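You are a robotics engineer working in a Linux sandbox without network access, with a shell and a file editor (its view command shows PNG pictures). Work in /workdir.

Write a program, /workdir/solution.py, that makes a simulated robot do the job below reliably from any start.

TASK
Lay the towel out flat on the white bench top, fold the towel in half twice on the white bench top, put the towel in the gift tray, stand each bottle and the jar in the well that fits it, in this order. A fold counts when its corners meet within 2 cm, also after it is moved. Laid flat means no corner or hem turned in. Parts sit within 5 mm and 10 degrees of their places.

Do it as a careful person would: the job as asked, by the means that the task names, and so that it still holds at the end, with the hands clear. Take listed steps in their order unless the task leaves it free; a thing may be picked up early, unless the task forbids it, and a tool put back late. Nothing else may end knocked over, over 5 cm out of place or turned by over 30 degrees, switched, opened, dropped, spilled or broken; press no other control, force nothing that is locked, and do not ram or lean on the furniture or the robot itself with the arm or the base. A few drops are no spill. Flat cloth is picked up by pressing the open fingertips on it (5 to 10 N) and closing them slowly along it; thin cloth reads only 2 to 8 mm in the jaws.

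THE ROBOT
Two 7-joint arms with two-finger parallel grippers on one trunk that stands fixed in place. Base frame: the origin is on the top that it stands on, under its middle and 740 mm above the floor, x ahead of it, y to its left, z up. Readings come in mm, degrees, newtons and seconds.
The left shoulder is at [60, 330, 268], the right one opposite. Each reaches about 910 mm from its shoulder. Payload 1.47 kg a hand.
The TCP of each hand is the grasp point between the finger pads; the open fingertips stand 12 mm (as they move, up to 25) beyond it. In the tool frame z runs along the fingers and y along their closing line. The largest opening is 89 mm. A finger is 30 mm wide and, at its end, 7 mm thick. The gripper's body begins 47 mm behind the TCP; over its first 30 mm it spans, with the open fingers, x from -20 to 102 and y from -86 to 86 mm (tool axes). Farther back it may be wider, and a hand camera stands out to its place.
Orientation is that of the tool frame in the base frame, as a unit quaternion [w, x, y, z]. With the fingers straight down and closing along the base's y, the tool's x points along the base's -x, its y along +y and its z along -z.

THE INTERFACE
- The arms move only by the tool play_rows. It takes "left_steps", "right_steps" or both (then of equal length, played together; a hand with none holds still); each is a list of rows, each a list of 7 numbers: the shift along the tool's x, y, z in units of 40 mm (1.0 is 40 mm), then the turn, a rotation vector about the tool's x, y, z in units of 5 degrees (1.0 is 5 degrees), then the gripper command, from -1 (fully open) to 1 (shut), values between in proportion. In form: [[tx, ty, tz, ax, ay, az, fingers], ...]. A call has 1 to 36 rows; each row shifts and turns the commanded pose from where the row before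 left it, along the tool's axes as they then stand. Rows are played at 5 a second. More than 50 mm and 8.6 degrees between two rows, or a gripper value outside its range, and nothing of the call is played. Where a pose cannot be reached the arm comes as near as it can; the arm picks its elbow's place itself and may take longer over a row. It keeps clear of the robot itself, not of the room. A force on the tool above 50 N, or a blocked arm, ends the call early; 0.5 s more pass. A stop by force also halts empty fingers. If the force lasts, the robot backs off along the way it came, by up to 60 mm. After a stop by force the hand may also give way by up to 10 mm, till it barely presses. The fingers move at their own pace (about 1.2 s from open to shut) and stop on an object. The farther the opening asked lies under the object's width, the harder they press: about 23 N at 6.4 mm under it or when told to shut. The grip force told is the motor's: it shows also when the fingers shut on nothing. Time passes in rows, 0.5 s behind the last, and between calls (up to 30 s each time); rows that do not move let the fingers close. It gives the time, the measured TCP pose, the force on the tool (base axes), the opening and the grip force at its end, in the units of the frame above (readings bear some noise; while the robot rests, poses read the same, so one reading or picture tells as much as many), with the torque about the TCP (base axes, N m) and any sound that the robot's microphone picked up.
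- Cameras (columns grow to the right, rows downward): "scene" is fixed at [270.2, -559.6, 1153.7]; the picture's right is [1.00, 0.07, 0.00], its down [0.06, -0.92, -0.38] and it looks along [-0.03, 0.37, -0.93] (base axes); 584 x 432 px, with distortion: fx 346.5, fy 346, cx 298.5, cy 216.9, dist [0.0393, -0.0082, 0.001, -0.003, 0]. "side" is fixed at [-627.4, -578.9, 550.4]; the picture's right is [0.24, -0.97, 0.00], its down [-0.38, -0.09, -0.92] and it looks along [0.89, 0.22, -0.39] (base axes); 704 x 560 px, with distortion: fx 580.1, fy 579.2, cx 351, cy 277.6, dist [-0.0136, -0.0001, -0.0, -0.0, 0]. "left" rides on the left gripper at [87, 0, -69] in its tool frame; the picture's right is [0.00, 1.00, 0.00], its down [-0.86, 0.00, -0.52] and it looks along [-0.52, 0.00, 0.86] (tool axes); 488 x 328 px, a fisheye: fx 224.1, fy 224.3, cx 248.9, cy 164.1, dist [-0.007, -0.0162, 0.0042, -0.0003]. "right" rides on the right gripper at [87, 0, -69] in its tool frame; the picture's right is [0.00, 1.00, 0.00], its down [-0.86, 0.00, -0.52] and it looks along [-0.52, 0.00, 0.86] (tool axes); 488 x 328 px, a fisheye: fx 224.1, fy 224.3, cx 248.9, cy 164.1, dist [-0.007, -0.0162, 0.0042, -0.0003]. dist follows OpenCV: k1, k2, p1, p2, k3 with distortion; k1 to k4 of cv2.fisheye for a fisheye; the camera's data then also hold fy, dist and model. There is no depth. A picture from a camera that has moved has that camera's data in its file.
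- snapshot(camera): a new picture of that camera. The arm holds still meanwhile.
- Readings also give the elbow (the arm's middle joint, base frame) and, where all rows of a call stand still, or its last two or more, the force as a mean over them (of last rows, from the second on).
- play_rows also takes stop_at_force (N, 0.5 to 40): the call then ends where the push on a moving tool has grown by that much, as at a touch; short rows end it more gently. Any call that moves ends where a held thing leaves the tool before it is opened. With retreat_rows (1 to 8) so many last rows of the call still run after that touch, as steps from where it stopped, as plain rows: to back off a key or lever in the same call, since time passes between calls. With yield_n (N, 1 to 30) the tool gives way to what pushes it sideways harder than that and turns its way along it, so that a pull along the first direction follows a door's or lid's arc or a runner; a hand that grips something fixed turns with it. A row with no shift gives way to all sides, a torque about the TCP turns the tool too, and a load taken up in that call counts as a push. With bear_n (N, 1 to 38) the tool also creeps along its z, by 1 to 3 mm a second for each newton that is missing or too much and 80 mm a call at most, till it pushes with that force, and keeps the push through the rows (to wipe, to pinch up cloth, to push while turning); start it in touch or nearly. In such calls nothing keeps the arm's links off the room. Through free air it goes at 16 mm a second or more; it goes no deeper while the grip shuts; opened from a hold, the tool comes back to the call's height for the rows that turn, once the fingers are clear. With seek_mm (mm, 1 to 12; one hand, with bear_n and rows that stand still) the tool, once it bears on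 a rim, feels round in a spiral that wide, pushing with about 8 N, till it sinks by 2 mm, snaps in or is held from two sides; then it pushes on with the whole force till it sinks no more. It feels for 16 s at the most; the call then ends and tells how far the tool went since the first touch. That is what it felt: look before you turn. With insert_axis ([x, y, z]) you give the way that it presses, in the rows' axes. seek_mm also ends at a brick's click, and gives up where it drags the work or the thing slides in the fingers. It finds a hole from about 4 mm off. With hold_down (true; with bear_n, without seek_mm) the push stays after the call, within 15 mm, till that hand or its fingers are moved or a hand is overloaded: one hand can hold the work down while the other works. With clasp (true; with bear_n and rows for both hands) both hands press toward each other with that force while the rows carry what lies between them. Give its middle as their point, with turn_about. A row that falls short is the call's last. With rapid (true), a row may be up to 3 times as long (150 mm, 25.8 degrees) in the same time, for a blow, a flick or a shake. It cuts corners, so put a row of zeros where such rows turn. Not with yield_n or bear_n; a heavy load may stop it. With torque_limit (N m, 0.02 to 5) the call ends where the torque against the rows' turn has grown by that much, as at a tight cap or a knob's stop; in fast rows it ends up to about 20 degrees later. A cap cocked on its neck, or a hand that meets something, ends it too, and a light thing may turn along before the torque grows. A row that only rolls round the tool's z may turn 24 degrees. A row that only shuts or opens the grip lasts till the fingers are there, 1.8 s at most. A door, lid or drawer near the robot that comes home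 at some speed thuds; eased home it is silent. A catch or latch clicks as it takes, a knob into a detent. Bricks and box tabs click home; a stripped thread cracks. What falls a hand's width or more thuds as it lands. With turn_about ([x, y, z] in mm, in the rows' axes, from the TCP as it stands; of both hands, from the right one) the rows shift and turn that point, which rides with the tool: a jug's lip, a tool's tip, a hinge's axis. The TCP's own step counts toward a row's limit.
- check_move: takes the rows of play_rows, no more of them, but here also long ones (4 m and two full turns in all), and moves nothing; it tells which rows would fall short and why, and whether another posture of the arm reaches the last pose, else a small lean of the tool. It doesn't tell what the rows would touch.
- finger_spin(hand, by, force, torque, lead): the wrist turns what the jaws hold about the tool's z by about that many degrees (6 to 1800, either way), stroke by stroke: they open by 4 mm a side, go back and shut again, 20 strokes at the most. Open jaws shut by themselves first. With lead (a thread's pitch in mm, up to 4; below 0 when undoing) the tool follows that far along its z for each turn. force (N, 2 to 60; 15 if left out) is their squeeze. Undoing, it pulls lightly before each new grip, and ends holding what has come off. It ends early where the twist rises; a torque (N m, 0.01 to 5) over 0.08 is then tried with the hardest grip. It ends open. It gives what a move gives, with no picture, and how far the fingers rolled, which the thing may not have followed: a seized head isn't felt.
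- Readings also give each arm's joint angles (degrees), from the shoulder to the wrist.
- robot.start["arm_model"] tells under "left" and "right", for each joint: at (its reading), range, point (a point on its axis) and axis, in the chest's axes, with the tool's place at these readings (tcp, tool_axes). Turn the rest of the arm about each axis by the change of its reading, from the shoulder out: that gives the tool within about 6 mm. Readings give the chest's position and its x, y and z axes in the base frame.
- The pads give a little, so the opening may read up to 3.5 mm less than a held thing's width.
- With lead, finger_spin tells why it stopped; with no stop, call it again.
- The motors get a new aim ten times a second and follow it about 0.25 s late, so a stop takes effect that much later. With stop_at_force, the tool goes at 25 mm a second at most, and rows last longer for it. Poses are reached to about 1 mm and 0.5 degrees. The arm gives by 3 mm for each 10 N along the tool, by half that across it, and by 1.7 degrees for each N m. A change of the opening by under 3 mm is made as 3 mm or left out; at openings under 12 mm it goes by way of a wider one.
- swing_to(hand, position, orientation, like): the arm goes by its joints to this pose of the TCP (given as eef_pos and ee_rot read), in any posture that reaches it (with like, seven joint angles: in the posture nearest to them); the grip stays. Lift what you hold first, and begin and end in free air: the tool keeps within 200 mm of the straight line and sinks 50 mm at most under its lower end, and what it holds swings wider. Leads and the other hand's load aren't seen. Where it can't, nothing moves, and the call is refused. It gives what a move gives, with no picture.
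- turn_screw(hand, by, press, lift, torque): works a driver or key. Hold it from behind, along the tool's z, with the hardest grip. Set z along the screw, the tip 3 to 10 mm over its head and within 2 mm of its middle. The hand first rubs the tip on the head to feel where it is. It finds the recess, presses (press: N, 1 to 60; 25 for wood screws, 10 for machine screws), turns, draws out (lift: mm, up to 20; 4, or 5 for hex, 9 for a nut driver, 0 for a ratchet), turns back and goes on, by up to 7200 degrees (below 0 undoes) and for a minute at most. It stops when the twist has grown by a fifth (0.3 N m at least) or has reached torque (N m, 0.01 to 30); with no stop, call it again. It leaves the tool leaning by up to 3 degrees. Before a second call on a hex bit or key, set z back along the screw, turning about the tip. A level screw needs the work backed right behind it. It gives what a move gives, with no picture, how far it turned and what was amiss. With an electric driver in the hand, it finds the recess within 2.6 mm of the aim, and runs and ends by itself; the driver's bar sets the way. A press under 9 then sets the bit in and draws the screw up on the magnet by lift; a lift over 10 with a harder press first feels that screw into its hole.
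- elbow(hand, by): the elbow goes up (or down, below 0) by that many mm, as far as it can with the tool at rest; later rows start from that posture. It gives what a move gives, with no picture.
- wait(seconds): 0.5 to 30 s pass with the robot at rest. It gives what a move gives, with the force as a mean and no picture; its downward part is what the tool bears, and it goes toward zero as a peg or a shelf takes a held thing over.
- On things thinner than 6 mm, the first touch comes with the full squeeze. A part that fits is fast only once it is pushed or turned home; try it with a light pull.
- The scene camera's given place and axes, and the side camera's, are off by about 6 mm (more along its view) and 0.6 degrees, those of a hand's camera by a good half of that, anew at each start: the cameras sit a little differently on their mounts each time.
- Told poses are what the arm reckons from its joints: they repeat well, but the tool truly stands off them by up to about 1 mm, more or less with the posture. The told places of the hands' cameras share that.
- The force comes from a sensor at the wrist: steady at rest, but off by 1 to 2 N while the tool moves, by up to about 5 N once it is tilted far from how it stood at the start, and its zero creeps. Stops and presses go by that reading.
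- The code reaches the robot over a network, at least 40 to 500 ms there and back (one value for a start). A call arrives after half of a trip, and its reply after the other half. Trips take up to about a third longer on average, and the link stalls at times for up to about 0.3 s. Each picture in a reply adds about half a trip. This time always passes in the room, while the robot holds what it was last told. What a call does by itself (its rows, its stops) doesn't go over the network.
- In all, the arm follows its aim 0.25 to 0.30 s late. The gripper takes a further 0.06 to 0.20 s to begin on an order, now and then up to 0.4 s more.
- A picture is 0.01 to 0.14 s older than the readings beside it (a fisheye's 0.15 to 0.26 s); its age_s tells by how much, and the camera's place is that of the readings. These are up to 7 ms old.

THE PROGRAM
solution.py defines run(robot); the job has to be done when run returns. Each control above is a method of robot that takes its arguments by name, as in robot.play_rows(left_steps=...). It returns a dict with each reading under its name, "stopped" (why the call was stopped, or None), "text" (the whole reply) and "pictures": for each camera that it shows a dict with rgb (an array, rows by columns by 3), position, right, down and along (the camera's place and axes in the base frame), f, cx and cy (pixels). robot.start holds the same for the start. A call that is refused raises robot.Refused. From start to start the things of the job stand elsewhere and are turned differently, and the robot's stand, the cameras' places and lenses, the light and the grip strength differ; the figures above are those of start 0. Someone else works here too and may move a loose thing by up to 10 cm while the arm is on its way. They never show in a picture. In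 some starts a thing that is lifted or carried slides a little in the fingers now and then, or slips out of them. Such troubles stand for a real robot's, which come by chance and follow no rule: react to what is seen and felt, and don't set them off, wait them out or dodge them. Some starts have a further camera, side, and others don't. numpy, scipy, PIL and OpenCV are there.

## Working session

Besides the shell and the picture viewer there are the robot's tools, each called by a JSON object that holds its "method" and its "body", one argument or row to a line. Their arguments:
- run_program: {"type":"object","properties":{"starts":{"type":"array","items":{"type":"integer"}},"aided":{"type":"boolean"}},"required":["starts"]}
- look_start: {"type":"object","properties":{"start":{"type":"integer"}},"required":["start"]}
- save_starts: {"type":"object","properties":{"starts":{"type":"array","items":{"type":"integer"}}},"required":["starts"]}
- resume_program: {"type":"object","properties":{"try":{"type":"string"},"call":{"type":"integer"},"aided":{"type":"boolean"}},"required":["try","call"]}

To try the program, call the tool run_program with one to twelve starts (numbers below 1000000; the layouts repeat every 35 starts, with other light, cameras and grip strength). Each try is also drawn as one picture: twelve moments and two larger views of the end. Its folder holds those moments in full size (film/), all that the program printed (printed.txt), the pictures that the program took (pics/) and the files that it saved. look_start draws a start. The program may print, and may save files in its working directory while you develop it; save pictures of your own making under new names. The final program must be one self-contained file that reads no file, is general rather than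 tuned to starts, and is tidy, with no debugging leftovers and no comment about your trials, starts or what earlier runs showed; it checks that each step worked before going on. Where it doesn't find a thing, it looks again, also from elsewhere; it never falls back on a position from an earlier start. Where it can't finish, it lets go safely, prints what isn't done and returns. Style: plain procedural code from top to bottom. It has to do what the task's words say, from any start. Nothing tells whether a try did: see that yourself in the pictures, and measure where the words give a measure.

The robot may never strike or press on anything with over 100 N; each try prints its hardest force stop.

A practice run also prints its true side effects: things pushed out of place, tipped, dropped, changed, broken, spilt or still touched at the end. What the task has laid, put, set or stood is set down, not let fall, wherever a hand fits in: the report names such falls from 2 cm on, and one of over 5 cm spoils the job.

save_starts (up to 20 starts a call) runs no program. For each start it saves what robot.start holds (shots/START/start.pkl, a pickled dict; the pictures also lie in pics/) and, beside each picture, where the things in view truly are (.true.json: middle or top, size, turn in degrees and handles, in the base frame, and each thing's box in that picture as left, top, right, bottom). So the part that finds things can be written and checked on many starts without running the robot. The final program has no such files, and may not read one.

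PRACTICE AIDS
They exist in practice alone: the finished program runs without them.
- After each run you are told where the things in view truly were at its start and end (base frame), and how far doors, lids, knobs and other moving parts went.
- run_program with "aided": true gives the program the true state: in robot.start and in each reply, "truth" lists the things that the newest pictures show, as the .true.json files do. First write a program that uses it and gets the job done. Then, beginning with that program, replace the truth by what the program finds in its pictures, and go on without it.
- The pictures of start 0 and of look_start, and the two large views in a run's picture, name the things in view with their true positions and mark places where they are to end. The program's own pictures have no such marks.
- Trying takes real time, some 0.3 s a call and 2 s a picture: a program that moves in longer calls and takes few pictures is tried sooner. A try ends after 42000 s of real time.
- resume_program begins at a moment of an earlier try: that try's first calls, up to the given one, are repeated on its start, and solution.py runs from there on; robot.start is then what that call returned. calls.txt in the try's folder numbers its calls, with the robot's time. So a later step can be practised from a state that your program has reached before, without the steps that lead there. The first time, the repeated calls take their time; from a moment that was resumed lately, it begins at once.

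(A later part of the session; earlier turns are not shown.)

```bash
cd /workdir && cat src/p5_flatten.py src/p6_fold.py
```

```text
# ---------------------------------------------------------------- laying the towel flat

TOUCH_Z = 28.0      # height of the TCP when the shut fingertips rest on one layer of cloth
TIP_INSET = 16.0    # how far inside a corner the middle of the jaws is set
PINCH_GAP = 46.0


def bench_margin(points, from_columns=200):
    """How far these points are inside the free part of the bench: left of the tray and away from the arms' columns."""
    along, across = to_frame(known["bench"], points)
    columns = [np.linalg.norm(points - SHOULDER[hand][:2], axis=-1).min() - from_columns for hand in HANDS]
    return min((BENCH_SIZE[0] / 2 - abs(along)).min(), (BENCH_SIZE[1] / 2 - abs(across)).min(), *columns,
               (to_frame(known["tray"], points)[1] - TRAY_SIDE).min(), np.linalg.norm(points, axis=-1).min() - 150)


def outline_of(frame, width, depth):
    """The corners of a cloth in a frame: far left, far right, near left, near right."""
    return to_base(frame, np.array([1, 1, -1, -1]) * depth / 2, np.array([1, -1, 1, -1]) * width / 2)


def place_for(width, depth):
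    """A frame for a cloth of this size, with room round it and each half within one hand's reach."""
    if (width, depth) not in known["places"]:
        best = (-np.inf, None)
        for x, y, angle in itertools.product(range(340, 501, 20), range(-100, 301, 20), range(-45, 46, 15)):
            frame = np.array([x, y, angle], float)
            corners = outline_of(frame, width, depth)
            margin = bench_margin(corners) - 20
            for hand, own in (("left", corners[0::2]), ("right", corners[1::2])):
                radii = np.linalg.norm(own - SHOULDER[hand][:2], axis=1)
                margin = min(margin, 690 - radii.max())
            margin = min(margin, BENCH_SIZE[0] / 2 - 60 - to_frame(known["bench"], corners)[0].max())
            score = min(margin, 40) - 0.3 * abs(angle) - 0.05 * np.hypot(x - 410, y)
            best = max(best, (score, frame), key=lambda entry: entry[0])
        known["places"][width, depth] = best[1]
    return known["places"][width, depth]


def pinch(grips, gap=PINCH_GAP, force=7):
    """Press the open fingertips on the cloth at these poses and close them slowly. True if each hand has cloth."""
    travel({hand: at_height(p, 130) for hand, p in grips.items()}, {hand: gap for hand in grips}, 130)
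    go({hand: [at_height(p, 60)] for hand, p in grips.items()})
    move({hand: [p] for hand, p in grips.items()}, step=14)
    openings = np.concatenate([np.full(4, gap), np.linspace(gap, 0, 10), np.zeros(2)])
    for _ in range(3):
        stopped = play({hand: np.tile(pose_of(hand), (len(openings), 1)) for hand in grips},
                       {hand: openings for hand in grips}, bear_n=force)
        if not let_slip(stopped):
            break
        openings = np.concatenate([np.linspace(max(gap_of(hand) for hand in grips), 0, 8), np.zeros(2)])
    go({hand: [at_height(pose_of(hand), pose_of(hand)[2] + 25)] for hand in grips})
    return holding(grips)


def holding(hands):
    return all(gap_of(hand) > 1.2 for hand in hands)


def let_go(hands, gap=PINCH_GAP):
    """Open the fingers where they are and lift them clear."""
    set_fingers({hand: gap for hand in hands}, 4)
    go({hand: [at_height(pose_of(hand), pose_of(hand)[2] + 30), at_height(pose_of(hand), 150)] for hand in hands})


def put_down(hands):
    """Lower whatever cloth the hands still have onto the bench and let it go."""
    if any(holding([hand]) for hand in hands):
        go({hand: [at_height(pose_of(hand), 100)] for hand in hands})
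        move({hand: [at_height(pose_of(hand), TOUCH_Z + 8)] for hand in hands}, step=12, stop_at_force=5)
    let_go(hands)


def tip_grips(hand, corner):
    """The two poses that take a corner with one finger on the bench before its tip and one on the cloth."""
    point = corner["tip"] + TIP_INSET * direction(corner["inward"])
    return [pose(point, TOUCH_Z + 5, unwound(hand, point, corner["inward"] + turn)) for turn in (90, -90)]


def grip_margin(hand, grip):
    over_tray = to_frame(known["tray"], grip)[1] - TRAY_SIDE - 30
    return min(way_margin({hand: [grip, at_height(grip, 130)]}), over_tray)


def slant(depth, lead):
    """(distance left to go, height) along the way down that draws a hanging cloth of this depth out on the bench.

    The slant is flatter by lead where the cloth first touches down, which keeps its lower end from turning under.
    """
    low = TOUCH_Z + 5
    return [(depth + 10 + lead, depth + 40), (0.65 * depth, low + 0.62 * depth), (25, low + 12), (0, low)]


def plan_one_hand(corner):
    """The best way for one hand to hang the towel from this corner and draw it out across the bench."""
    frame = place_for(540, 200)
    plans = []
    for hand, lead, end, shift in itertools.product(HANDS, (110, 55, 0, -60), (270, 230, 190), (0, -40)):
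        line = [(to_base(frame, shift, SIDE[hand] * (back - end)), z) for back, z in slant(TOWEL_DIAGONAL + 10, lead)]
        for grip in tip_grips(hand, corner):
            yaw = unwound(hand, line[-1][0], frame[2] + 90 * SIDE[hand] + wrap(grip[3] - corner["inward"]))
            way = [at_height(grip, 200)] + [pose(point, z, yaw) for point, z in line]
            margin = min(grip_margin(hand, grip), way_margin({hand: way}), bench_margin(line[0][0]) - 30)
            score = 10 * min(margin, 5) + lead / 2 + end / 2 + shift / 4 - abs(yaw - grip[3]) / 10
            plans.append((score, margin, hand, grip, way))
    return max(plans, key=lambda plan: plan[0])[1:]


def spread_with_one_hand(hand, grip, way):
    """Hang the towel from one point and draw it out. Returns where it lies then, if it was held to the end."""
    if not pinch({hand: grip}):
        return let_go([hand])
    go({hand: way[:2]})
    shake = [at_height(way[1], way[1][2] - drop) for drop in (45, 90, 45, 0, 45, 90, 45, 0, 0, 0, 0)]
    go({hand: shake}, step=49)
    go({hand: way[2:]}, step=35)
    kept = holding([hand])
    let_go([hand])
    if kept:
        drawn = way[-1][:2] - way[1][:2]
        return {"centre": way[-1][:2] - 230 * unit(drawn), "axis": heading(drawn), "held": [way[-1][:2]], "span": 0}


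def side_by_side(frame, along, span, z, yaws):
    """Poses of both hands, span apart across a frame."""
    return {hand: pose(to_base(frame, along, SIDE[hand] * span / 2), z, frame[2] + yaws[hand]) for hand in HANDS}


def joined(steps):
    return {hand: [step[hand] for step in steps] for hand in steps[0]}


def laying_way(frame, span, depth, trail, yaws, lead):
    """Both hands come down at a slant, so that the hanging cloth is drawn out toward the side trail of them."""
    return joined([side_by_side(frame, trail * (back + 11 - depth / 2), span, z, yaws) for back, z in slant(depth, lead)])


def plan_laying(span, size, trail, yaws):
    """The frame and the way that lay a hanging cloth of this size (width, depth) with the longest lead."""
    plans = []
    for side, lead, shift in itertools.product((trail, -trail), range(90, -150, -30), range(-60, 81, 20)):
        frame = place_for(*size).copy()
        frame[:2] = to_base(frame, shift, 0)
        way = laying_way(frame, span, size[1], side, yaws, lead)
        margin = min(way_margin(way), bench_margin(outline_of(frame, *size)) - 25)
        plans.append((10 * min(margin, 0) + lead - abs(shift) / 4 + 100 * (side == trail), frame, way))
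    return max(plans, key=lambda plan: plan[0])[1:]


def plan_two_hands(a, b):
    """The best way for two hands to take these corners and hold them up side by side, or None."""
    frame = place_for(TOWEL_LONG, TOWEL_SHORT)
    plans = []
    for corners in ({"left": a, "right": b}, {"left": b, "right": a}):
        line = heading(corners["left"]["tip"] - corners["right"]["tip"])
        if abs(wrap(line - 90)) > 105:
            continue
        turn = wrap(frame[2] + 90 - line)
        leans = {hand: wrap(corners[hand]["inward"] - line - 90 - 90 * SIDE[hand]) for hand in HANDS}
        for pair in itertools.product(*(tip_grips(hand, corners[hand]) for hand in HANDS)):
            grips = dict(zip(HANDS, pair))
            span = np.linalg.norm(pair[0][:2] - pair[1][:2])
            middle = (pair[0][:2] + pair[1][:2]) / 2
            yaws = {hand: grips[hand][3] + turn - frame[2] + np.clip(leans[hand], -45, 45) - leans[hand]
                    for hand in HANDS}
            steps = []
            for part in (0.25, 0.5, 0.75, 1):
                here = np.array([*(middle + part * (to_base(frame, -100, 0) - middle)), line - 90 + part * turn])
                steps.append(side_by_side(here, 0, span - 10, 30 + 460 * min(1, 0.15 + part), yaws))
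                for hand in HANDS:
                    steps[-1][hand][3] = grips[hand][3] + part * (frame[2] + yaws[hand] - grips[hand][3])
            lift = joined(steps)
            margin = min(way_margin({hand: [grips[hand], *lift[hand]] for hand in HANDS}),
                         *(grip_margin(hand, grips[hand]) for hand in HANDS))
            laid = max(way_margin(laying_way(frame, 410, TOWEL_SHORT, trail, yaws, 0)) for trail in (1, -1))
            trail = 1 if leans["left"] > leans["right"] else -1
            plans.append((min(margin, 25) + min(laid, 25) - abs(turn) / 20, margin, grips, lift, yaws, trail))
    best = max(plans, key=lambda plan: plan[0], default=None)
    return best[2:] if best and best[1] > 0 else None


def pull_taut(frame, along, z, yaws):
    """Move the hands apart until the cloth between them is taut. Returns how far apart they are then."""
    def tension():
        return (force_on("right") - force_on("left"))[:2] @ direction(frame[2] + 90) / 2

    known["reading"] = known["robot"].wait(seconds=0.5)
    slack = tension()
    for _ in range(4):
        stopped = move(joined([side_by_side(frame, along, 505, z, yaws)]), step=10, stop_at_force=2.0)
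        known["reading"] = known["robot"].wait(seconds=0.5)
        if not stopped or not holding(HANDS) or tension() - slack > 0.7:
            break
    span = np.linalg.norm(pose_of("left")[:2] - pose_of("right")[:2])
    return span - 4 - 4 * max(tension() - slack, 0)


def spread_with_two_hands(grips, lift, yaws, trail):
    """Hang the towel taut between two points and lay it down. Returns where it lies, if it was held to the end."""
    if not pinch(grips):
        return put_down(HANDS)
    go(lift)
    span = pull_taut(place_for(TOWEL_LONG, TOWEL_SHORT), -100, lift["left"][-1][2], yaws) if holding(HANDS) else 0
    if not holding(HANDS):
        return put_down(HANDS)
    size = (TOWEL_SHORT, TOWEL_LONG) if span < 320 else (TOWEL_LONG, TOWEL_SHORT) if span < 440 else (TOWEL_DIAGONAL, 225)
    frame, way = plan_laying(span, size, trail, yaws)
    go({hand: way[hand][:1] * 6 for hand in HANDS}, step=30)
    go(way, step=30)
    kept = holding(HANDS)
    let_go(HANDS)
    if kept:
        return {"centre": frame[:2], "axis": frame[2] + (90 if span > 320 else 0),
                "held": [way[hand][-1][:2] for hand in HANDS], "span": span}


def edge_between(a, b):
    """'long' or 'short' if two corners look like the ends of that edge of the towel, else None."""
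    gap = b["tip"] - a["tip"]
    length = np.linalg.norm(gap)
    aims = [max((way @ unit(gap) * sign, run) for run, way in corner["edges"]) for corner, sign in ((a, 1), (b, -1))]
    aligned = [cosine > 0.96 for cosine, _ in aims]
    seen = sum(run for cosine, run in aims if cosine > 0.96)
    if all(aligned) or seen > 0.55 * length:
        if TOWEL_SHORT + 35 < length < TOWEL_LONG + 25:
            return "long"
        if abs(length - TOWEL_SHORT) < 35:
            return "short"
    return None


def ranked_pairs(corners, last):
    """Pairs of corners, the most promising first."""
    pairs = []
    for a, b in itertools.combinations(corners, 2):
        edge = edge_between(a, b)
        length = np.linalg.norm(a["tip"] - b["tip"])
        worth = {"long": 3.0, "short": 1.2, None: 0.2 if length > TOWEL_LONG + 25 else 0.5 + length / 600}[edge]
        if last and last["span"] and a["held"] and b["held"]:
            worth *= 0.05
        elif last and last["span"] > TOWEL_LONG and not a["held"] and not b["held"]:
            worth *= 0.2
        pairs.append((worth * a["trust"] * b["trust"], a, b))
    return sorted(pairs, key=lambda pair: -pair[0])


def flat_corners(towel):
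    """The four corners, in order round the outline, if the towel lies flat with nothing turned in; else None."""
    corners = [corner for corner in corners_of(towel) if abs(corner["angle"] - 90) < 25]
    if len(corners) != 4 or not towel["whole"]:
        return None
    tips = np.array([corner["tip"] for corner in corners])
    sides = np.linalg.norm(np.roll(tips, -1, 0) - tips, axis=1)
    wanted = np.roll([TOWEL_LONG, TOWEL_SHORT] * 2, int(sides[0] < sides[1]))
    shape = tips.astype(np.float32)
    astray = max(abs(cv2.pointPolygonTest(shape, tuple(point), True)) for point in towel["outline"][::5])
    flat = abs(sides - wanted).max() < 15 and astray < 12 and towel["area"] > 0.95 * TOWEL_LONG * TOWEL_SHORT
    return corners if flat else None


def fetch(towel, attempt):
    """Lift a towel whose corners cannot be taken, as in the tray, by any part and heap it on the free bench."""
    outline, goal = towel["outline"], place_for(TOWEL_LONG, TOWEL_SHORT)
    inside = towel["centre"] + np.concatenate([part * (outline[::40] - towel["centre"]) for part in (0.3, 0.6, 0.85)])
    options = []
    for hand, point in itertools.product(HANDS, inside):
        along, across = to_frame(known["tray"], point)
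        off_rim = max(abs(along - BAY_ALONG) - (BAY_END - BAY_ALONG), abs(across) - RIM_INSIDE)
        grip = pose(point, TOUCH_Z + 15, bearing(hand, point) + wrap(37 * attempt) / 3)
        heap = to_base(goal, -40, 100 * SIDE[hand])
        way = [at_height(grip, 420), pose(heap, 420, grip[3]), pose(heap, 90, grip[3])]
        margin = min(way_margin({hand: [grip, *way]}), abs(off_rim) - 40 - 60 * (along > BAY_END and abs(across) < TRAY_SIDE))
        options.append((min(margin, 20) - np.linalg.norm(point - towel["centre"]) / 20, margin, hand, grip, way))
    _, margin, hand, grip, way = max(options, key=lambda option: option[0])
    if margin < -15:
        raise Trouble("no part of the towel is within reach")
    if pinch({hand: grip}, 56):
        go({hand: way}, step=35)
    let_go([hand])


def spread_once(towel, last, attempt):
    """Take the best two corners, or else the best one, and spread the towel from them."""
    corners = corners_of(towel)
    for corner in corners:
        corner["held"] = bool(last) and any(np.linalg.norm(corner["tip"] - p) < 50 for p in last["held"])
        corner["trust"] = max(corner["likeness"], 0.3 * (corner["held"] and corner["angle"] < 110))
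    for worth, a, b in ranked_pairs(corners, last)[:6]:
        plan = plan_two_hands(a, b) if worth > 0.06 else None
        if plan:
            return spread_with_two_hands(*plan)
    for corner in corners:
        corner["worth"] = corner["likeness"] * (0.3 if corner["held"] else 1) + (150 - corner["angle"]) / 600
    middle = {"tip": towel["centre"], "inward": 37.0 * attempt, "worth": 0}
    for corner in sorted(corners + [middle], key=lambda c: -c["worth"]):
        margin, *plan = plan_one_hand(corner)
        if margin > 0:
            return spread_with_one_hand(*plan)
    return fetch(towel, attempt)


def lay_flat():
    """Spread the towel until it lies flat where both hands can fold it. Returns the plan for that fold."""
    last = None
    for attempt in range(14):
        towel = look_at_towel(last["centre"], last["axis"]) if last else look_at_towel()
        if flat_corners(towel) and plan_first_fold(towel["outline"]):
            outline = measure_towel(towel)
            plan = None if outline is None else plan_first_fold(outline)
            if plan:
                return plan
            last = None
        else:
            last = spread_once(towel, last, attempt)
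    raise Trouble("the towel would not lie flat")
# ---------------------------------------------------------------- the first fold
# The towel is lifted by its long middle line and laid down as a strip, open side toward the robot. The strip's right
# end comes to rest on the tray's rim, where a finger fits under it for the second fold.

CREASE_INSET = 20.0     # how far inside the cloth's edge a hand takes the crease
TILT = 35.0
OVERHANG = 18.0         # how far the strip's end is to stand out beyond the rim's inner face


def measure_towel(towel):
    """A towel's outline, corrected by a view from the opposite side, which cancels the camera's offset on its mount."""
    yaws = [pose_of(towel["hand"])[3] + 180 + turn for turn in (0, 20, -20)]
    pic = look_down(towel["centre"], towel["picture"]["position"][2], yaws, [towel["hand"]])[1]
    other = towel_in(pic, towel["centre"])
    if other is None or np.linalg.norm(other["centre"] - towel["centre"]) > 25:
        return None
    return towel["outline"] + ((other["centre"] - towel["centre"]) / 2 if other["whole"] else 0)


def middle_line(outline):
    """The frame and the length of the line that joins the middles of the towel's short edges."""
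    axis, ends = long_axis(outline), []
    for end in (1, -1):
        corners = [outline[(outline @ (end * direction(axis) + direction(axis + side))).argmax()] for side in (90, -90)]
        ends.append(outline[np.linalg.norm(outline - np.mean(corners, axis=0), axis=1).argmin()])
    return np.array([*np.mean(ends, axis=0), heading(ends[0] - ends[1]) - 90]), np.linalg.norm(ends[0] - ends[1])


def on_crease(frame, along, z, hold, tilt=0.0):
    """Poses of both hands on a line across a frame: wrists splayed apart, fingers tilted toward the far side."""
    poses = side_by_side(frame, along - 25 * np.sin(np.radians(tilt)), hold["span"], z, hold["yaws"])
    for hand in HANDS:
        sense = np.sin(np.radians(hold["yaws"][hand]))
        poses[hand][4:] = -hold["splay"] * SIDE[hand] * sense, -tilt * sense
        poses[hand][:2] += SIDE[hand] * 25 * np.sin(np.radians(hold["splay"])) * direction(frame[2] + 90)
    return poses


def drawn_back(p, distance, upward=0.0):
    """A pose moved back along its fingers, and along its closing line toward the upper finger."""
    axes = tool_axes(p[3:])
    return np.array([*(p[:3] - distance * axes[:, 2] + upward * np.sign(axes[2, 1]) * axes[:, 1]), *p[3:]])


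def crease_holds(frame, span):
    """The ways in which two hands can take the ends of the line across a frame's middle."""
    for flip, cameras, splay in itertools.product((0, 180), ((90, -90), (-90, -90), (90, 90)), (0, 8, 16)):
        turned = np.array([*frame[:2], wrap(frame[2] + flip)])
        if abs(turned[2]) < 115:
            yaws = {hand: unwound(hand, to_base(turned, 0, SIDE[hand] * span / 2), turned[2] + yaw) - turned[2]
                    for hand, yaw in zip(HANDS, cameras)}
            yield {"frame": turned, "span": span, "splay": splay, "yaws": yaws}


def folding_way(hold, target):
    """Lift the crease until both halves hang, carry it to the target, lay the halves down together and draw back.

    The hems first sweep the bench almost level, which turns them all the same way. The hands' tilt takes up the
    length by which the upper half would otherwise overhang the lower. The right hand stays higher by the rim.
    """
    half = TOWEL_SHORT / 2
    steps = ((half + 50, half + 54, 10), (half + 50, half + 34, 24), (half - 30, half - 14, 24), (25, 48, 24),
             (0, TOUCH_Z + 7, 24))
    down = []
    for back, z, higher in steps:
        down.append(on_crease(target, half / 2 - back - 20, z, hold, -TILT))
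        down[-1]["right"][2] += higher
    clear = {hand: drawn_back(p, 50, 10) for hand, p in down[-1].items()}
    return joined([on_crease(hold["frame"], 0, half + 65, hold), *down, clear, on_crease(target, half / 2, 160, hold)])


def plan_first_fold(outline):
    """The hold and the way that fold a flat towel onto the rim, or None if the hands cannot do it from there."""
    frame, length = middle_line(outline)
    tray, plans = known["tray"], []
    for hold in crease_holds(frame, length - 2 * CREASE_INSET):
        taking = way_margin(joined([on_crease(hold["frame"], 0, z, hold) for z in (TOUCH_Z, 130)]))
        for along in range(-60, 61, 15) if taking > 0 else ():
            target = np.array([*to_base(tray, along, RIM_INSIDE - OVERHANG + length / 2), tray[2]])
            way = folding_way(hold, target)
            margin = min(taking, way_margin(way))
            plans.append((min(margin, 20) - hold["splay"] / 3 - abs(along + 30) / 15, margin, hold, way))
    best = max(plans, key=lambda plan: plan[0], default=None)
    return best[2:] if best and best[1] > 0 else None


def open_over_lower_finger(hands, gap):
    """Open tilted hands so that the lower finger stays where it is."""
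    parts = np.array([0.3, 0.6, 1, 1, 1])
    play({hand: np.array([drawn_back(pose_of(hand), 0, part * (gap - gap_of(hand)) / 2) for part in parts]) for hand in hands},
         {hand: gap_of(hand) + parts * (gap - gap_of(hand)) for hand in hands})


def look_from_right(point, height, z):
    """The towel's outline at the height z, seen by the right hand from above a point, as (along, across) the tray."""
    pic = look_down(point, height, [known["tray"][2]], ["right"])[1]
    if to_frame(known["tray"], point)[1] < 150 and not tray_unmoved(pic):
        look_at_tray()
    towel = towel_in(pic, point, 450, z)
    return np.empty((0, 2)) if towel is None else np.column_stack(to_frame(known["tray"], towel["outline"]))


def strip_is_even(outline):
    """Whether an outline, in the tray's frame, is that of a towel whose long edges lie on each other."""
    if not len(outline) or abs(np.ptp(outline[:, 1]) - TOWEL_LONG) > 35:
        return False
    stations = outline[:, 1].max() - np.arange(20, 300, 20)
    widths = [np.ptp(outline[abs(outline[:, 1] - station) < 3, 0]) for station in stations]
    return TOWEL_SHORT / 2 - 12 < min(widths) and max(widths) < TOWEL_SHORT / 2 + 11


def fold_first(hold, way):
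    """Fold the flat towel into a strip. Returns how far along the tray it lies, or None if it came out wrong."""
    if not pinch(on_crease(hold["frame"], 0, TOUCH_Z + 6, hold), 50):
        return put_down(HANDS)
    go({hand: way[hand][:2] + way[hand][2:3] * 4 for hand in HANDS}, step=28)
    go({hand: way[hand][3:6] for hand in HANDS}, step=48)
    open_over_lower_finger(HANDS, 24)
    go({hand: way[hand][6:] for hand in HANDS}, step=25)
    middle = (way["left"][-1][:2] + way["right"][-1][:2]) / 2 - TOWEL_SHORT / 4 * direction(known["tray"][2])
    outline = look_from_right(middle, 400, 6.0)
    return outline[:, 0].mean() if strip_is_even(outline) else None
```

```bash
cd /workdir && cat src/p7_packet.py src/p9_run.py dev/hooks.py dev/mk.sh dev/res.sh tools/last.sh /tmp/var.py
```

```text
# ---------------------------------------------------------------- the second fold

LEAD = (-6.0, 14.0)     # how far the upper half is laid beyond the lower, as the bend and the tray's rim draw it back
GATHER_GAP = 80.0
TIPS_BEYOND = 15.5      # how far the fingertips stand beyond the TCP at that opening


def in_tray(along, across, turn):
    return np.array([*to_base(known["tray"], along, across), known["tray"][2] + turn])


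def jaws_at(along, across, z, tilt, gap=8.0, finger=0):
    """The right hand's pose with its fingers tilted toward the tray's left and their tip at a point in the tray's frame.

    The tip is the middle between the fingertips, or with finger -1 the lower fingertip.
    """
    tray, lean = known["tray"], np.radians(tilt)
    length = np.sqrt(55 ** 2 - (gap / 2 - 8.5) ** 2) - 29.7
    across = across - length * np.sin(lean) - finger * gap / 2 * np.cos(lean)
    return pose(to_base(tray, along, across), z + length * np.cos(lean) - finger * gap / 2 * np.sin(lean), tray[2], 0, tilt)


def press_and_slide(frames, z):
    """Rest the right hand's open fingertips lightly on the cloth, at the height z, and slide it through these frames."""
    way = [pose(frame, z + TIPS_BEYOND, frame[2]) for frame in frames]
    way = [p + [0, 0, 0, unwound("right", way[-1], way[-1][3]) - way[-1][3], 0, 0] for p in way]
    travel({"right": at_height(way[0], 130)}, {"right": GATHER_GAP}, 130)
    go({"right": [at_height(way[0], way[0][2] + 25)]})
    go({"right": way[:1] + way + way[-1:] * 2 + [at_height(way[-1], way[-1][2] + 20)]}, step=8)
    go({"right": [at_height(way[-1], 150)]})


def end_on_rim(along):
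    """Slide the strip until its end stands out from the rim without drooping. Returns the end's outline there, or None."""
    for _ in range(5):
        outline = look_from_right(to_base(known["tray"], along + 30, RIM_INSIDE - 10), 320, TRAY_HEIGHT + 6)
        end = outline[outline[:, 1] < RIM_INSIDE + 15]
        if len(end) < 100:
            return None
        along = (end[:, 0].min() + end[:, 0].max()) / 2
        overhang = RIM_INSIDE - np.median(end[abs(end[:, 0] - along) < 20, 1])
        if overhang < 22:
            return end if overhang > -8 else None
        press_and_slide([in_tray(along, 300 + shift, 90) for shift in (0, overhang - 18)], 9)
    return None


def take_end(along):
    """Bring one finger under the strip's end, tip it up and close the other on it. True if both layers are held."""
    def lower_tip(beyond_rim, z, tilt=52, gap=40.0):
        return jaws_at(along, RIM_INSIDE + beyond_rim, z, tilt, gap, -1)

    travel({"right": lower_tip(-70, 140)}, {"right": 40})
    go({"right": [lower_tip(-50, 45)]}, step=30)
    go({"right": [lower_tip(-35, 13), lower_tip(-35, 13)]}, step=12)
    go({"right": [lower_tip(*tip) for tip in ((-8, 13), (-3, 20), (-3, 31), (2, 33, 32))]}, step=8)
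    gaps = np.concatenate([np.linspace(40, 0, 7), np.zeros(2)])
    play({"right": np.array([lower_tip(2, 33, 32, max(gap, 8)) for gap in gaps[:-1]])}, {"right": gaps[1:]})
    if gap_of("right") > 3.4:
        return True
    open_over_lower_finger(["right"], 30)
    go({"right": [lower_tip(-30, 60, 32), lower_tip(-50, 140, 32)]}, step=20)
    return False


def landing_way(along, across, tilt):
    """The way down that lays the strip's held end at a point in the tray's frame, and the way out from under it."""
    down = [jaws_at(along, across - back, z, -lean) for back, z, lean in
            ((190, 205, 0), (100, 125, 10), (45, 70, tilt), (15, 38, tilt), (0, 24, tilt))]
    out = [drawn_back(down[-1], 20, -2), drawn_back(down[-1], 45, -2)]
    return down, out + [jaws_at(along, across, 130, 0)]


def plan_landing(along, far_end):
    """How near to the tray the strip's far end has to be drawn for the hand to reach it, and the hand's tilt there."""
    options = [(across, tilt) for across in np.arange(far_end, 345, -15) for tilt in (40, 30, 20)]
    return max(options, key=lambda option: 20 * min(way_margin({"right": sum(landing_way(along, *option), [])}), 12)
               + option[0] + 6 * option[1])


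def fold_second(along):
    """Turn the strip's right end over onto its left end. Returns the packet's rough middle, or None if that failed."""
    for _ in range(3):
        end = end_on_rim(along)
        if end is None:
            return None
        along = (end[:, 0].min() + end[:, 0].max()) / 2
        if take_end(along):
            break
    else:
        return None
    beside, overhang = [along, RIM_INSIDE] - end[end.sum(1).argmin()]
    held = max(overhang + 2, 12 + overhang / 3)
    far_end, tilt = plan_landing(along, RIM_INSIDE + TOWEL_LONG - 30)
    lift = [jaws_at(along, RIM_INSIDE + 15, 70, 25), jaws_at(along, min(RIM_INSIDE + 50, far_end - 300), 125, 5)]
    go({"right": lift + [jaws_at(along, far_end - back, 205, 0) for back in (315, 264, 230, 230)]}, step=25)
    towel = towel_in(picture("right"), to_base(known["tray"], along, far_end - 60), 200, 6.0)
    if towel is None or not holding(["right"]):
        return put_down(["right"])
    outline = np.column_stack(to_frame(known["tray"], towel["outline"]))
    outline = outline[outline[:, 1] > outline[:, 1].max() - 40]
    tip = outline[(outline @ [-1, 1]).argmax()] + [beside, -held] + LEAD
    down, out = landing_way(*tip, tilt)
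    go({"right": down[:2]}, step=25)
    go({"right": down[2:]}, step=15)
    open_over_lower_finger(["right"], 20)
    go({"right": out[:2]}, step=12)
    go({"right": out[2:]}, step=30)
    return to_base(known["tray"], tip[0], tip[1] - TOWEL_LONG / 4)


# ---------------------------------------------------------------- putting the towel in the tray
# The layers of a packet shift if it hangs. So it is drawn low over the rim by its closed corner, with all its free
# edges trailing, and is then turned in the bay. A packet's frame points to its hems; its open side is on the left.

GATHER_INSET = 44.0     # how far from both creases the packet is gathered
PACKET_TOP = 22.0       # the height to which the fingertips press the packet in the tray


def look_at_packet(point, toward, z, slack=13):
    """The frame of the twice folded towel near a point, or None if its outline is not a packet's, within a slack.

    The frame points to the end that lies in the direction toward.
    """
    for _ in range(3):
        pic = look_down(point, 330, [toward + turn for turn in (90, -90)], ["right"])[1]
        towel = towel_in(pic, point, 330, z)
        if towel is None or towel["whole"] and np.linalg.norm(towel["centre"] - point) < 40:
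            break
        point = towel["centre"]
    if towel is None:
        return None
    if to_frame(known["tray"], point)[1] < TRAY_SIDE and not tray_unmoved(pic):
        look_at_tray()
    centre, sides, _ = cv2.minAreaRect(towel["outline"].astype(np.float32))
    neat = abs(np.sort(sides) - [TOWEL_SHORT / 2 + 5, TOWEL_LONG / 2]).max() < slack and towel["area"] > 0.7 * np.prod(sides)
    return np.array([*centre, toward + wrap(2 * (long_axis(towel["outline"]) - toward)) / 2]) if neat else None


def gather(grip):
    """Press the open fingertips on several layers of cloth and close them slowly. True if all layers are held."""
    travel({"right": at_height(grip, 130)}, {"right": GATHER_GAP}, 130)
    go({"right": [at_height(grip, 60)]})
    move({"right": [grip]}, step=10)
    openings = np.concatenate([np.full(4, GATHER_GAP), np.linspace(GATHER_GAP, 0, 14), np.zeros(2)])
    play({"right": np.tile(pose_of("right"), (len(openings), 1))}, {"right": openings}, bear_n=7)
    return gap_of("right") > 11


def smooth_out():
    """Spread the fingers again, pressing lightly, which flattens what they gathered, and lift them."""
    openings = np.concatenate([np.zeros(3), np.linspace(gap_of("right"), GATHER_GAP - 4, 12), np.full(2, GATHER_GAP - 4)])
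    play({"right": np.tile(pose_of("right"), (len(openings), 1))}, {"right": openings}, bear_n=5)
    go({"right": [at_height(pose_of("right"), 150)]}, step=20)


def draw_into_tray(packet):
    """Draw the packet over the rim until it lies aslant in the bay. True if it was held to the end."""
    point = to_base(packet, GATHER_INSET - TOWEL_LONG / 4, GATHER_INSET - TOWEL_SHORT / 4 - 2)
    if not gather(pose(point, 36, unwound("right", point, packet[2] - 135))):
        smooth_out()
        return False
    held, goal = pose_of("right"), to_base(known["tray"], -48, -30)
    run, turn = np.linalg.norm(goal - held[:2]), unwound("right", goal, heading(goal - held[:2]) + 20) - held[3]
    steps = (run - 27, 35, 0.15), (run - 67, 50, 0.4), (92, 50, 0.85), (17, 30, 1), (0, 10, 1)
    go({"right": [pose(goal + left * unit(held[:2] - goal), held[2] + lift, held[3] + part * turn)
                  for left, lift, part in steps]}, step=15)
    kept = gap_of("right") > 8
    smooth_out()
    return kept


def turn_in_tray():
    """Turn the packet until its hems face the wells and slide it to the bay's middle. Returns its frame, or None."""
    packet = look_at_packet(in_tray(BAY_ALONG, 35, 0)[:2], known["tray"][2] + 55, PACKET_TOP + 8, 30)
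    if packet is None:
        return None
    goal = in_tray(BAY_ALONG, 0, 0)
    press_and_slide([packet - [0, 0, 90], goal - [0, 0, 93]], PACKET_TOP)
    for _ in range(4):
        packet = look_at_packet(goal[:2], goal[2], PACKET_TOP, 18)
        if packet is None or np.linalg.norm(packet[:2] - goal[:2]) < 2.5 and abs(packet[2] - goal[2]) < 4:
            break
        press_and_slide([packet, goal], PACKET_TOP)
    return packet


def stagger(packet, z):
    """How far the top layer's corner lies inside the corner of the packet's outline."""
    corner = to_base(packet, TOWEL_LONG / 4 + 40, TOWEL_SHORT / 4 + 40)
    look_down(corner, 210, [packet[2] + turn for turn in (135, -45)], ["right"])
    return 0.0


def pack_towel():
    """Lay the towel flat, fold it twice and put it in the tray. True if every step came out right."""
    along = fold_first(*lay_flat())
    point = None if along is None else fold_second(along)
    for _ in range(3):
        packet = None if point is None else look_at_packet(point, known["tray"][2] + 90, 15.0)
        if packet is None or stagger(packet, 24.0) > 20:
            return False
        if draw_into_tray(packet):
            packet = turn_in_tray()
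            return packet is not None and stagger(packet, 29.0) < 20
    return False
# ---------------------------------------------------------------- the job

def withdraw():
    """Set down whatever the hands still hold, and park them."""
    for hand in HANDS:
        if gap_of(hand) > known["gap"][hand] + 1.2:
            move({hand: [at_height(pose_of(hand), TOUCH_Z + 8)]}, step=10, stop_at_force=4)
            set_fingers({hand: min(gap_of(hand) + 30, WIDEST)}, 4)
        move({hand: [at_height(pose_of(hand), max(pose_of(hand)[2], 170))]}, step=25)
    travel({})


def see_through(step, tries):
    """Repeat a step until it has worked, clearing the hands after any trouble. Returns what went wrong last, or None."""
    for _ in range(tries):
        try:
            if step():
                return None
            problem = "it did not come out right"
        except (Trouble, known["robot"].Refused) as trouble:
            problem = str(trouble)
            clear_hands()
    return problem


def clear_hands():
    try:
        withdraw()
    except (Trouble, known["robot"].Refused) as trouble:
        print("The hands could not be parked:", trouble)


def run(robot):
    known.clear()
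    known.update(robot=robot, reading=robot.start, gap=dict.fromkeys(HANDS, WIDEST), places={}, mount={}, containers={})
    steps = [("finding the tray", survey, 2), ("folding the towel into the tray", pack_towel, 6),
             ("standing the bottles and the jar in their wells", stand_containers, 3)]
    for k, (name, step, tries) in enumerate(steps):
        problem = see_through(step, tries)
        if problem:
            print(f"Not done: {'; '.join(later[0] for later in steps[k:])} ({problem}).")
            break
    clear_hands()
# ---- practice-only logging
import pickle, builtins, time as _time
np.set_printoptions(suppress=True,linewidth=220,precision=1)
LOG=open('log.txt','w'); OBS=[]; T0=_time.time(); JL=open('joints.txt','w')
def log(*a): builtins.print(*a,file=LOG,flush=True)
def truth(name,r=None):
    for t in (r or known['last']).get('truth',[]):
        if t['name']==name: return t
def brief(h): return '%s %s gap %.1f/%.0fN F%s'%(h[0],np.round(pose_of(h)[:4]).astype(int).tolist(),gap_of(h),known['reading'][h+'_finger_force'],np.round(force_on(h)).astype(int).tolist())
def now(): return '[c%d %.0fs]'%(known.get('calls',0),known['reading']['time'])
class Counted:
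    def __init__(s,r): s.r=r; s.start=r.start; s.Refused=r.Refused
    def __getattr__(s,n):
        f=getattr(s.r,n)
        def g(**k):
            known['calls']=known.get('calls',0)+1; out=f(**k); known['last']=out if n!='swing_to' else known.get('last',out)
            if 'right_joint angles' in out: builtins.print(known['calls'],n[:5],'%.0fs'%out['time'],'real %.0f'%(_time.time()-T0),*[(h[0],np.int32(out[h+'_eef_pos']).tolist(),np.int32(out[h+'_joint angles']).tolist()) for h in HANDS],file=JL,flush=True)
            if out.get('stopped') and 'as much as was asked' not in out['stopped']: log('   STOP',now(),out['stopped'][:150])
            if 'short' in out['text'] and n!='check_move': log('   SHORT',now(),[l for l in out['text'].split('\n') if 'short' in l][0][:200])
            return out
        return g
def record(cam,name,tag,**more):
    OBS.append(dict(cam=cam,truth=truth('towel'),all=known['last'].get('truth'),tag=tag,name=name,call=known.get('calls',0),poses={h:pose_of(h) for h in HANDS},**more))
    with open('obs.pkl','ab') as f: pickle.dump(OBS[-1],f)
def tw():
    t=truth('towel'); return t and (np.int32(t['own_corners']).tolist(),t['lies_open'],t['top_z'])
def wrap_fn(name,after):
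    if name not in globals(): return
    f=globals()[name]
    def g(*a,**k):
        out=f(*a,**k); after(out,*a,**k); return out
    globals()[name]=g
def _look(out,*a,**k):
    record(out['picture'],'hand','top',centre=out['centre'])
    log(now(),'#%d look'%(len(OBS)-1),'area %.2f'%(out['area']/TOWEL_LONG/TOWEL_SHORT),out['whole'],tw())
wrap_fn('look_at_towel',_look)
def _pinch(out,grips,*a,**k):
    log(now(),' pinch',out,*[brief(h) for h in grips])
    with open('grips.pkl','ab') as f: pickle.dump((len(OBS)-1,grips),f)
wrap_fn('pinch',_pinch)
wrap_fn('pull_taut',lambda out,*a,**k: log(now(),' span %.0f'%out,*[brief(h) for h in HANDS]))
def _lg(hands,*a,**k):
    log(now(),' let_go',*[brief(h) for h in hands]); return _let_go(hands,*a,**k)
_let_go=let_go; let_go=_lg
def shot(c,tag):
    cam=picture(c); record(cam,c,tag); log(now(),'#%d'%(len(OBS)-1),tag,tw()); return cam
def begin_aided(robot):
    robot=Counted(robot); r=robot.start
    known.update(robot=robot,reading=r,last=r,gap={h:(r[h+'_finger_gap'] if r[h+'_finger_gap']>15 else 0) for h in HANDS},places={},mount={})
    b=truth('white bench top'); known['bench']=np.array([*b['top'][:2],b['yaw']+90])
    known['tray']=np.array([*to_base(known['bench'],40,-350),b['yaw']+90])
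def begin_plain(robot):
    robot=Counted(robot); r=robot.start
    known.update(robot=robot,reading=r,last=r,gap={h:(r[h+'_finger_gap'] if r[h+'_finger_gap']>15 else 0) for h in HANDS},places={},mount={},containers={})
TN={"shampoo bottle":'small shampoo bottle',"conditioner bottle":'round conditioner bottle',"jar":'small mask jar'}
def tpos(name):
    t=truth(TN.get(name,name)); return t and (t['centre'],t['yaw'],t['tilt'])
def f1(v): return None if v is None else np.round(np.asarray(v,float),1).tolist()
wrap_fn('look_at_tray',lambda out,*a,**k: log(now(),'tray',f1(known['tray']),tpos('gift tray')))
wrap_fn('calibrate_right_camera',lambda out,*a,**k: log(now(),'mount',np.round(known['mount']['right'],2).tolist(),f1(out[:,:2])))
wrap_fn('look_at_container',lambda out,name,*a,**k: (record(lastpic(),'right','cont',what=name),log(now(),'look',name,out and (f1(out['frame']),out['floor'],out['lying']),tpos(name))))
wrap_fn('take_container',lambda out,name,*a,**k: log(now(),'take',name,out and (f1(out['grip']),f1(out['width']),out['seat'],'m',f1(out['margin']),'ahead',f1(out['ahead'])),brief('right')))
wrap_fn('seat_container',lambda out,name,*a,**k: log(now(),'seat',name,brief('right')))
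wrap_fn('set_aside',lambda out,name,plan: log(now(),'ASIDE',name,f1(plan['spare']),tpos(name)))
wrap_fn('draw_from_tray',lambda out,name: log(now(),'DRAW',name,tpos(name)))
wrap_fn('look_at_well',lambda out,name,*a,**k: log(now(),'well',name,f1(out),f1(well_of(name)),tpos(name)))
wrap_fn('reachable',lambda out,*a,**k: out or log(now(),'NOT reachable',known['last']['text'][:300].replace('\n',' ')))
_set_fingers=set_fingers
def set_fingers(gaps,rows=3):
    if known.get('verbose'): log(now(),'  fingers',*[brief(h) for h in gaps],'z %.1f'%pose_of('right')[2])
    return _set_fingers(gaps,rows)
def guarded(f):
    try: f()
    except Exception:
        import traceback; log(now(),traceback.format_exc()[-900:])
def tcorners():
    t=truth('towel')
    if not t: return None
    c=np.array(t['own_corners']); al,ac=to_frame(known['tray'],c); return np.round(np.column_stack([al,ac,c[:,2]])).astype(int).tolist()
def tspread():
    t=truth('towel')
    if not t: return None
    c=np.array(t['own_corners'])[:,:2]; return round(np.linalg.norm(c[:,None]-c,axis=-1).max())
def _even(out,o):
    if len(o):
        w=[np.ptp(o[abs(o[:,1]-s)<3,0]) for s in o[:,1].max()-np.arange(20,300,20) if (abs(o[:,1]-s)<3).any()]
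        log(now(),'strip',out,'len %.0f w %.0f..%.0f'%(np.ptp(o[:,1]),min(w),max(w)),tcorners())
wrap_fn('strip_is_even',_even)
wrap_fn('look_from_right',lambda out,point,*a: record(lastpic(),'hand','top',centre=np.array(point)))
wrap_fn('plan_first_fold',lambda out,*a: log(now(),'plan1',out and (f1(out[0]['frame']),f1(list(out[0]['yaws'].values())),out[0]['splay'],f1(to_frame(known['tray'],out[1]['right'][-1]))),tcorners()))
wrap_fn('end_on_rim',lambda out,*a: log(now(),'end',None if out is None else f1(out[out.sum(1).argmin()]),f1(known['tray']),tcorners()))
wrap_fn('press_and_slide',lambda out,a,*r: log(now(),' slide',f1(a[-1]-a[0]),tcorners(),tspread()))
wrap_fn('take_end',lambda out,*a: log(now(),'take_end',out,brief('right'),tcorners()))
wrap_fn('plan_landing',lambda out,*a: log(now(),'landing',f1(out)))
wrap_fn('fold_second',lambda out,*a: log(now(),'FOLD2',tcorners(),tspread()))
wrap_fn('gather',lambda out,*a: log(now(),'gather',out,brief('right'),tcorners(),tspread()))
wrap_fn('draw_into_tray',lambda out,*a: log(now(),'CARRY',out,tcorners(),tspread()))
def _packet(out,point,toward,z,*a):
    pic=lastpic(); record(pic,'hand','top',centre=np.array(point)); t=towel_in(pic,point,330,z); tt=truth('towel')
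    if t: r=cv2.minAreaRect(t['outline'].astype(np.float32)); log(now(),'packet',out is not None,f1(to_frame(known['tray'],t['centre'])),f1(sorted(r[1])),'fill %.2f'%(t['area']/np.prod(r[1])),None if out is None else f1(out[2]),'true',tt and f1(to_frame(known['tray'],np.array(tt['centre']))),tspread())
wrap_fn('look_at_packet',_packet)
def lastpic(): return known['pic']
wrap_fn('picture',lambda out,*a: known.update(pic=out))
wrap_fn('survey',lambda out: open('known.txt','w').write(repr(dict(tray=known['tray'].tolist(),bench=known['bench'].tolist(),mount=known['mount']['right'].tolist(),wells={k:[float(x) for x in v] for k,v in known['wells'].items()}))))
wrap_fn('tray_unmoved',lambda out,pic: out or log(now(),'TRAY MOVED?'))
def restore(robot,K):
    begin_plain(robot); known.update(tray=np.array(K['tray']),bench=np.array(K['bench']),mount={'right':np.array(K['mount'])},wells=K['wells']); open('known.txt','w').write(repr(K))
def _stag(out,packet,z):
    record(lastpic(),'right','corner',packet=packet,z=z,tray=known['tray']); log(now(),'#%d stagger'%(len(OBS)-1),f1(out),prel(packet))
def prel(packet):
    t=truth('towel')
    if not t: return None
    c=np.array(t['own_corners']); c=c[np.argsort(c[:,2])]; a,b=to_frame(packet,c); return [[round(a[k]-a[0]),round(b[k]-b[0]),round(c[k,2])] for k in range(4)],tspread()
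wrap_fn('stagger',_stag)
wrap_fn('pack_towel',lambda out: log(now(),'PACK',out,tspread()))
wrap_fn('fetch',lambda out,*a: log(now(),'fetch'))
wrap_fn('clear_hands',lambda out: log(now(),'clear_hands'))
_see=see_through
def see_through(step,tries):
    def logged():
        try: return step()
        except Exception:
            import traceback; log(now(),traceback.format_exc()[-700:]); raise
    return _see(logged,min(tries,known.get('tries',TRIES)))
TRIES=1
_run=run
def run(robot):
    robot=Counted(robot)
    guarded(lambda: _run(robot))
wrap_fn('unwind',lambda out,h: abs(known['reading'][h+'_joint angles'][2])>=30 and log(now(),'STILL WOUND',h,known['reading'][h+'_joint angles']))
#!/bin/bash
cd /workdir; python3 - "$@" <<'P'
import sys,ast
s='\n\n\n'.join(open(f).read().strip('\n') for f in sys.argv[1:])+'\n'
ast.parse(s); open('solution.py','w').write(s)
P
#!/bin/bash
# res.sh rundir 'python statements' [extra dev files]
cd /workdir; r=$1; s=$2; shift 2
{ echo "def job():"; echo "$s" | sed 's/^/    /'; echo "def run(robot):"; echo "    restore(robot,$(cat runs/$r/known.txt)); guarded(job)"; } > /tmp/var.py
dev/mk.sh src/p*.py dev/hooks.py dev/f0.py "$@" /tmp/var.py
#!/bin/bash
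# last.sh [cols size R]: log and pictures of the newest run
cd /workdir; d=$(ls -d runs/* | tail -1); cut -c1-${W:-330} $d/log.txt | sed 's/np.float64//g'; FLOW=1 R=${3:-200} python3 tools/obsview.py view/a.png ${1:-5} ${2:-280} all $d
def pack_towel(): return True
TRIES=2
```

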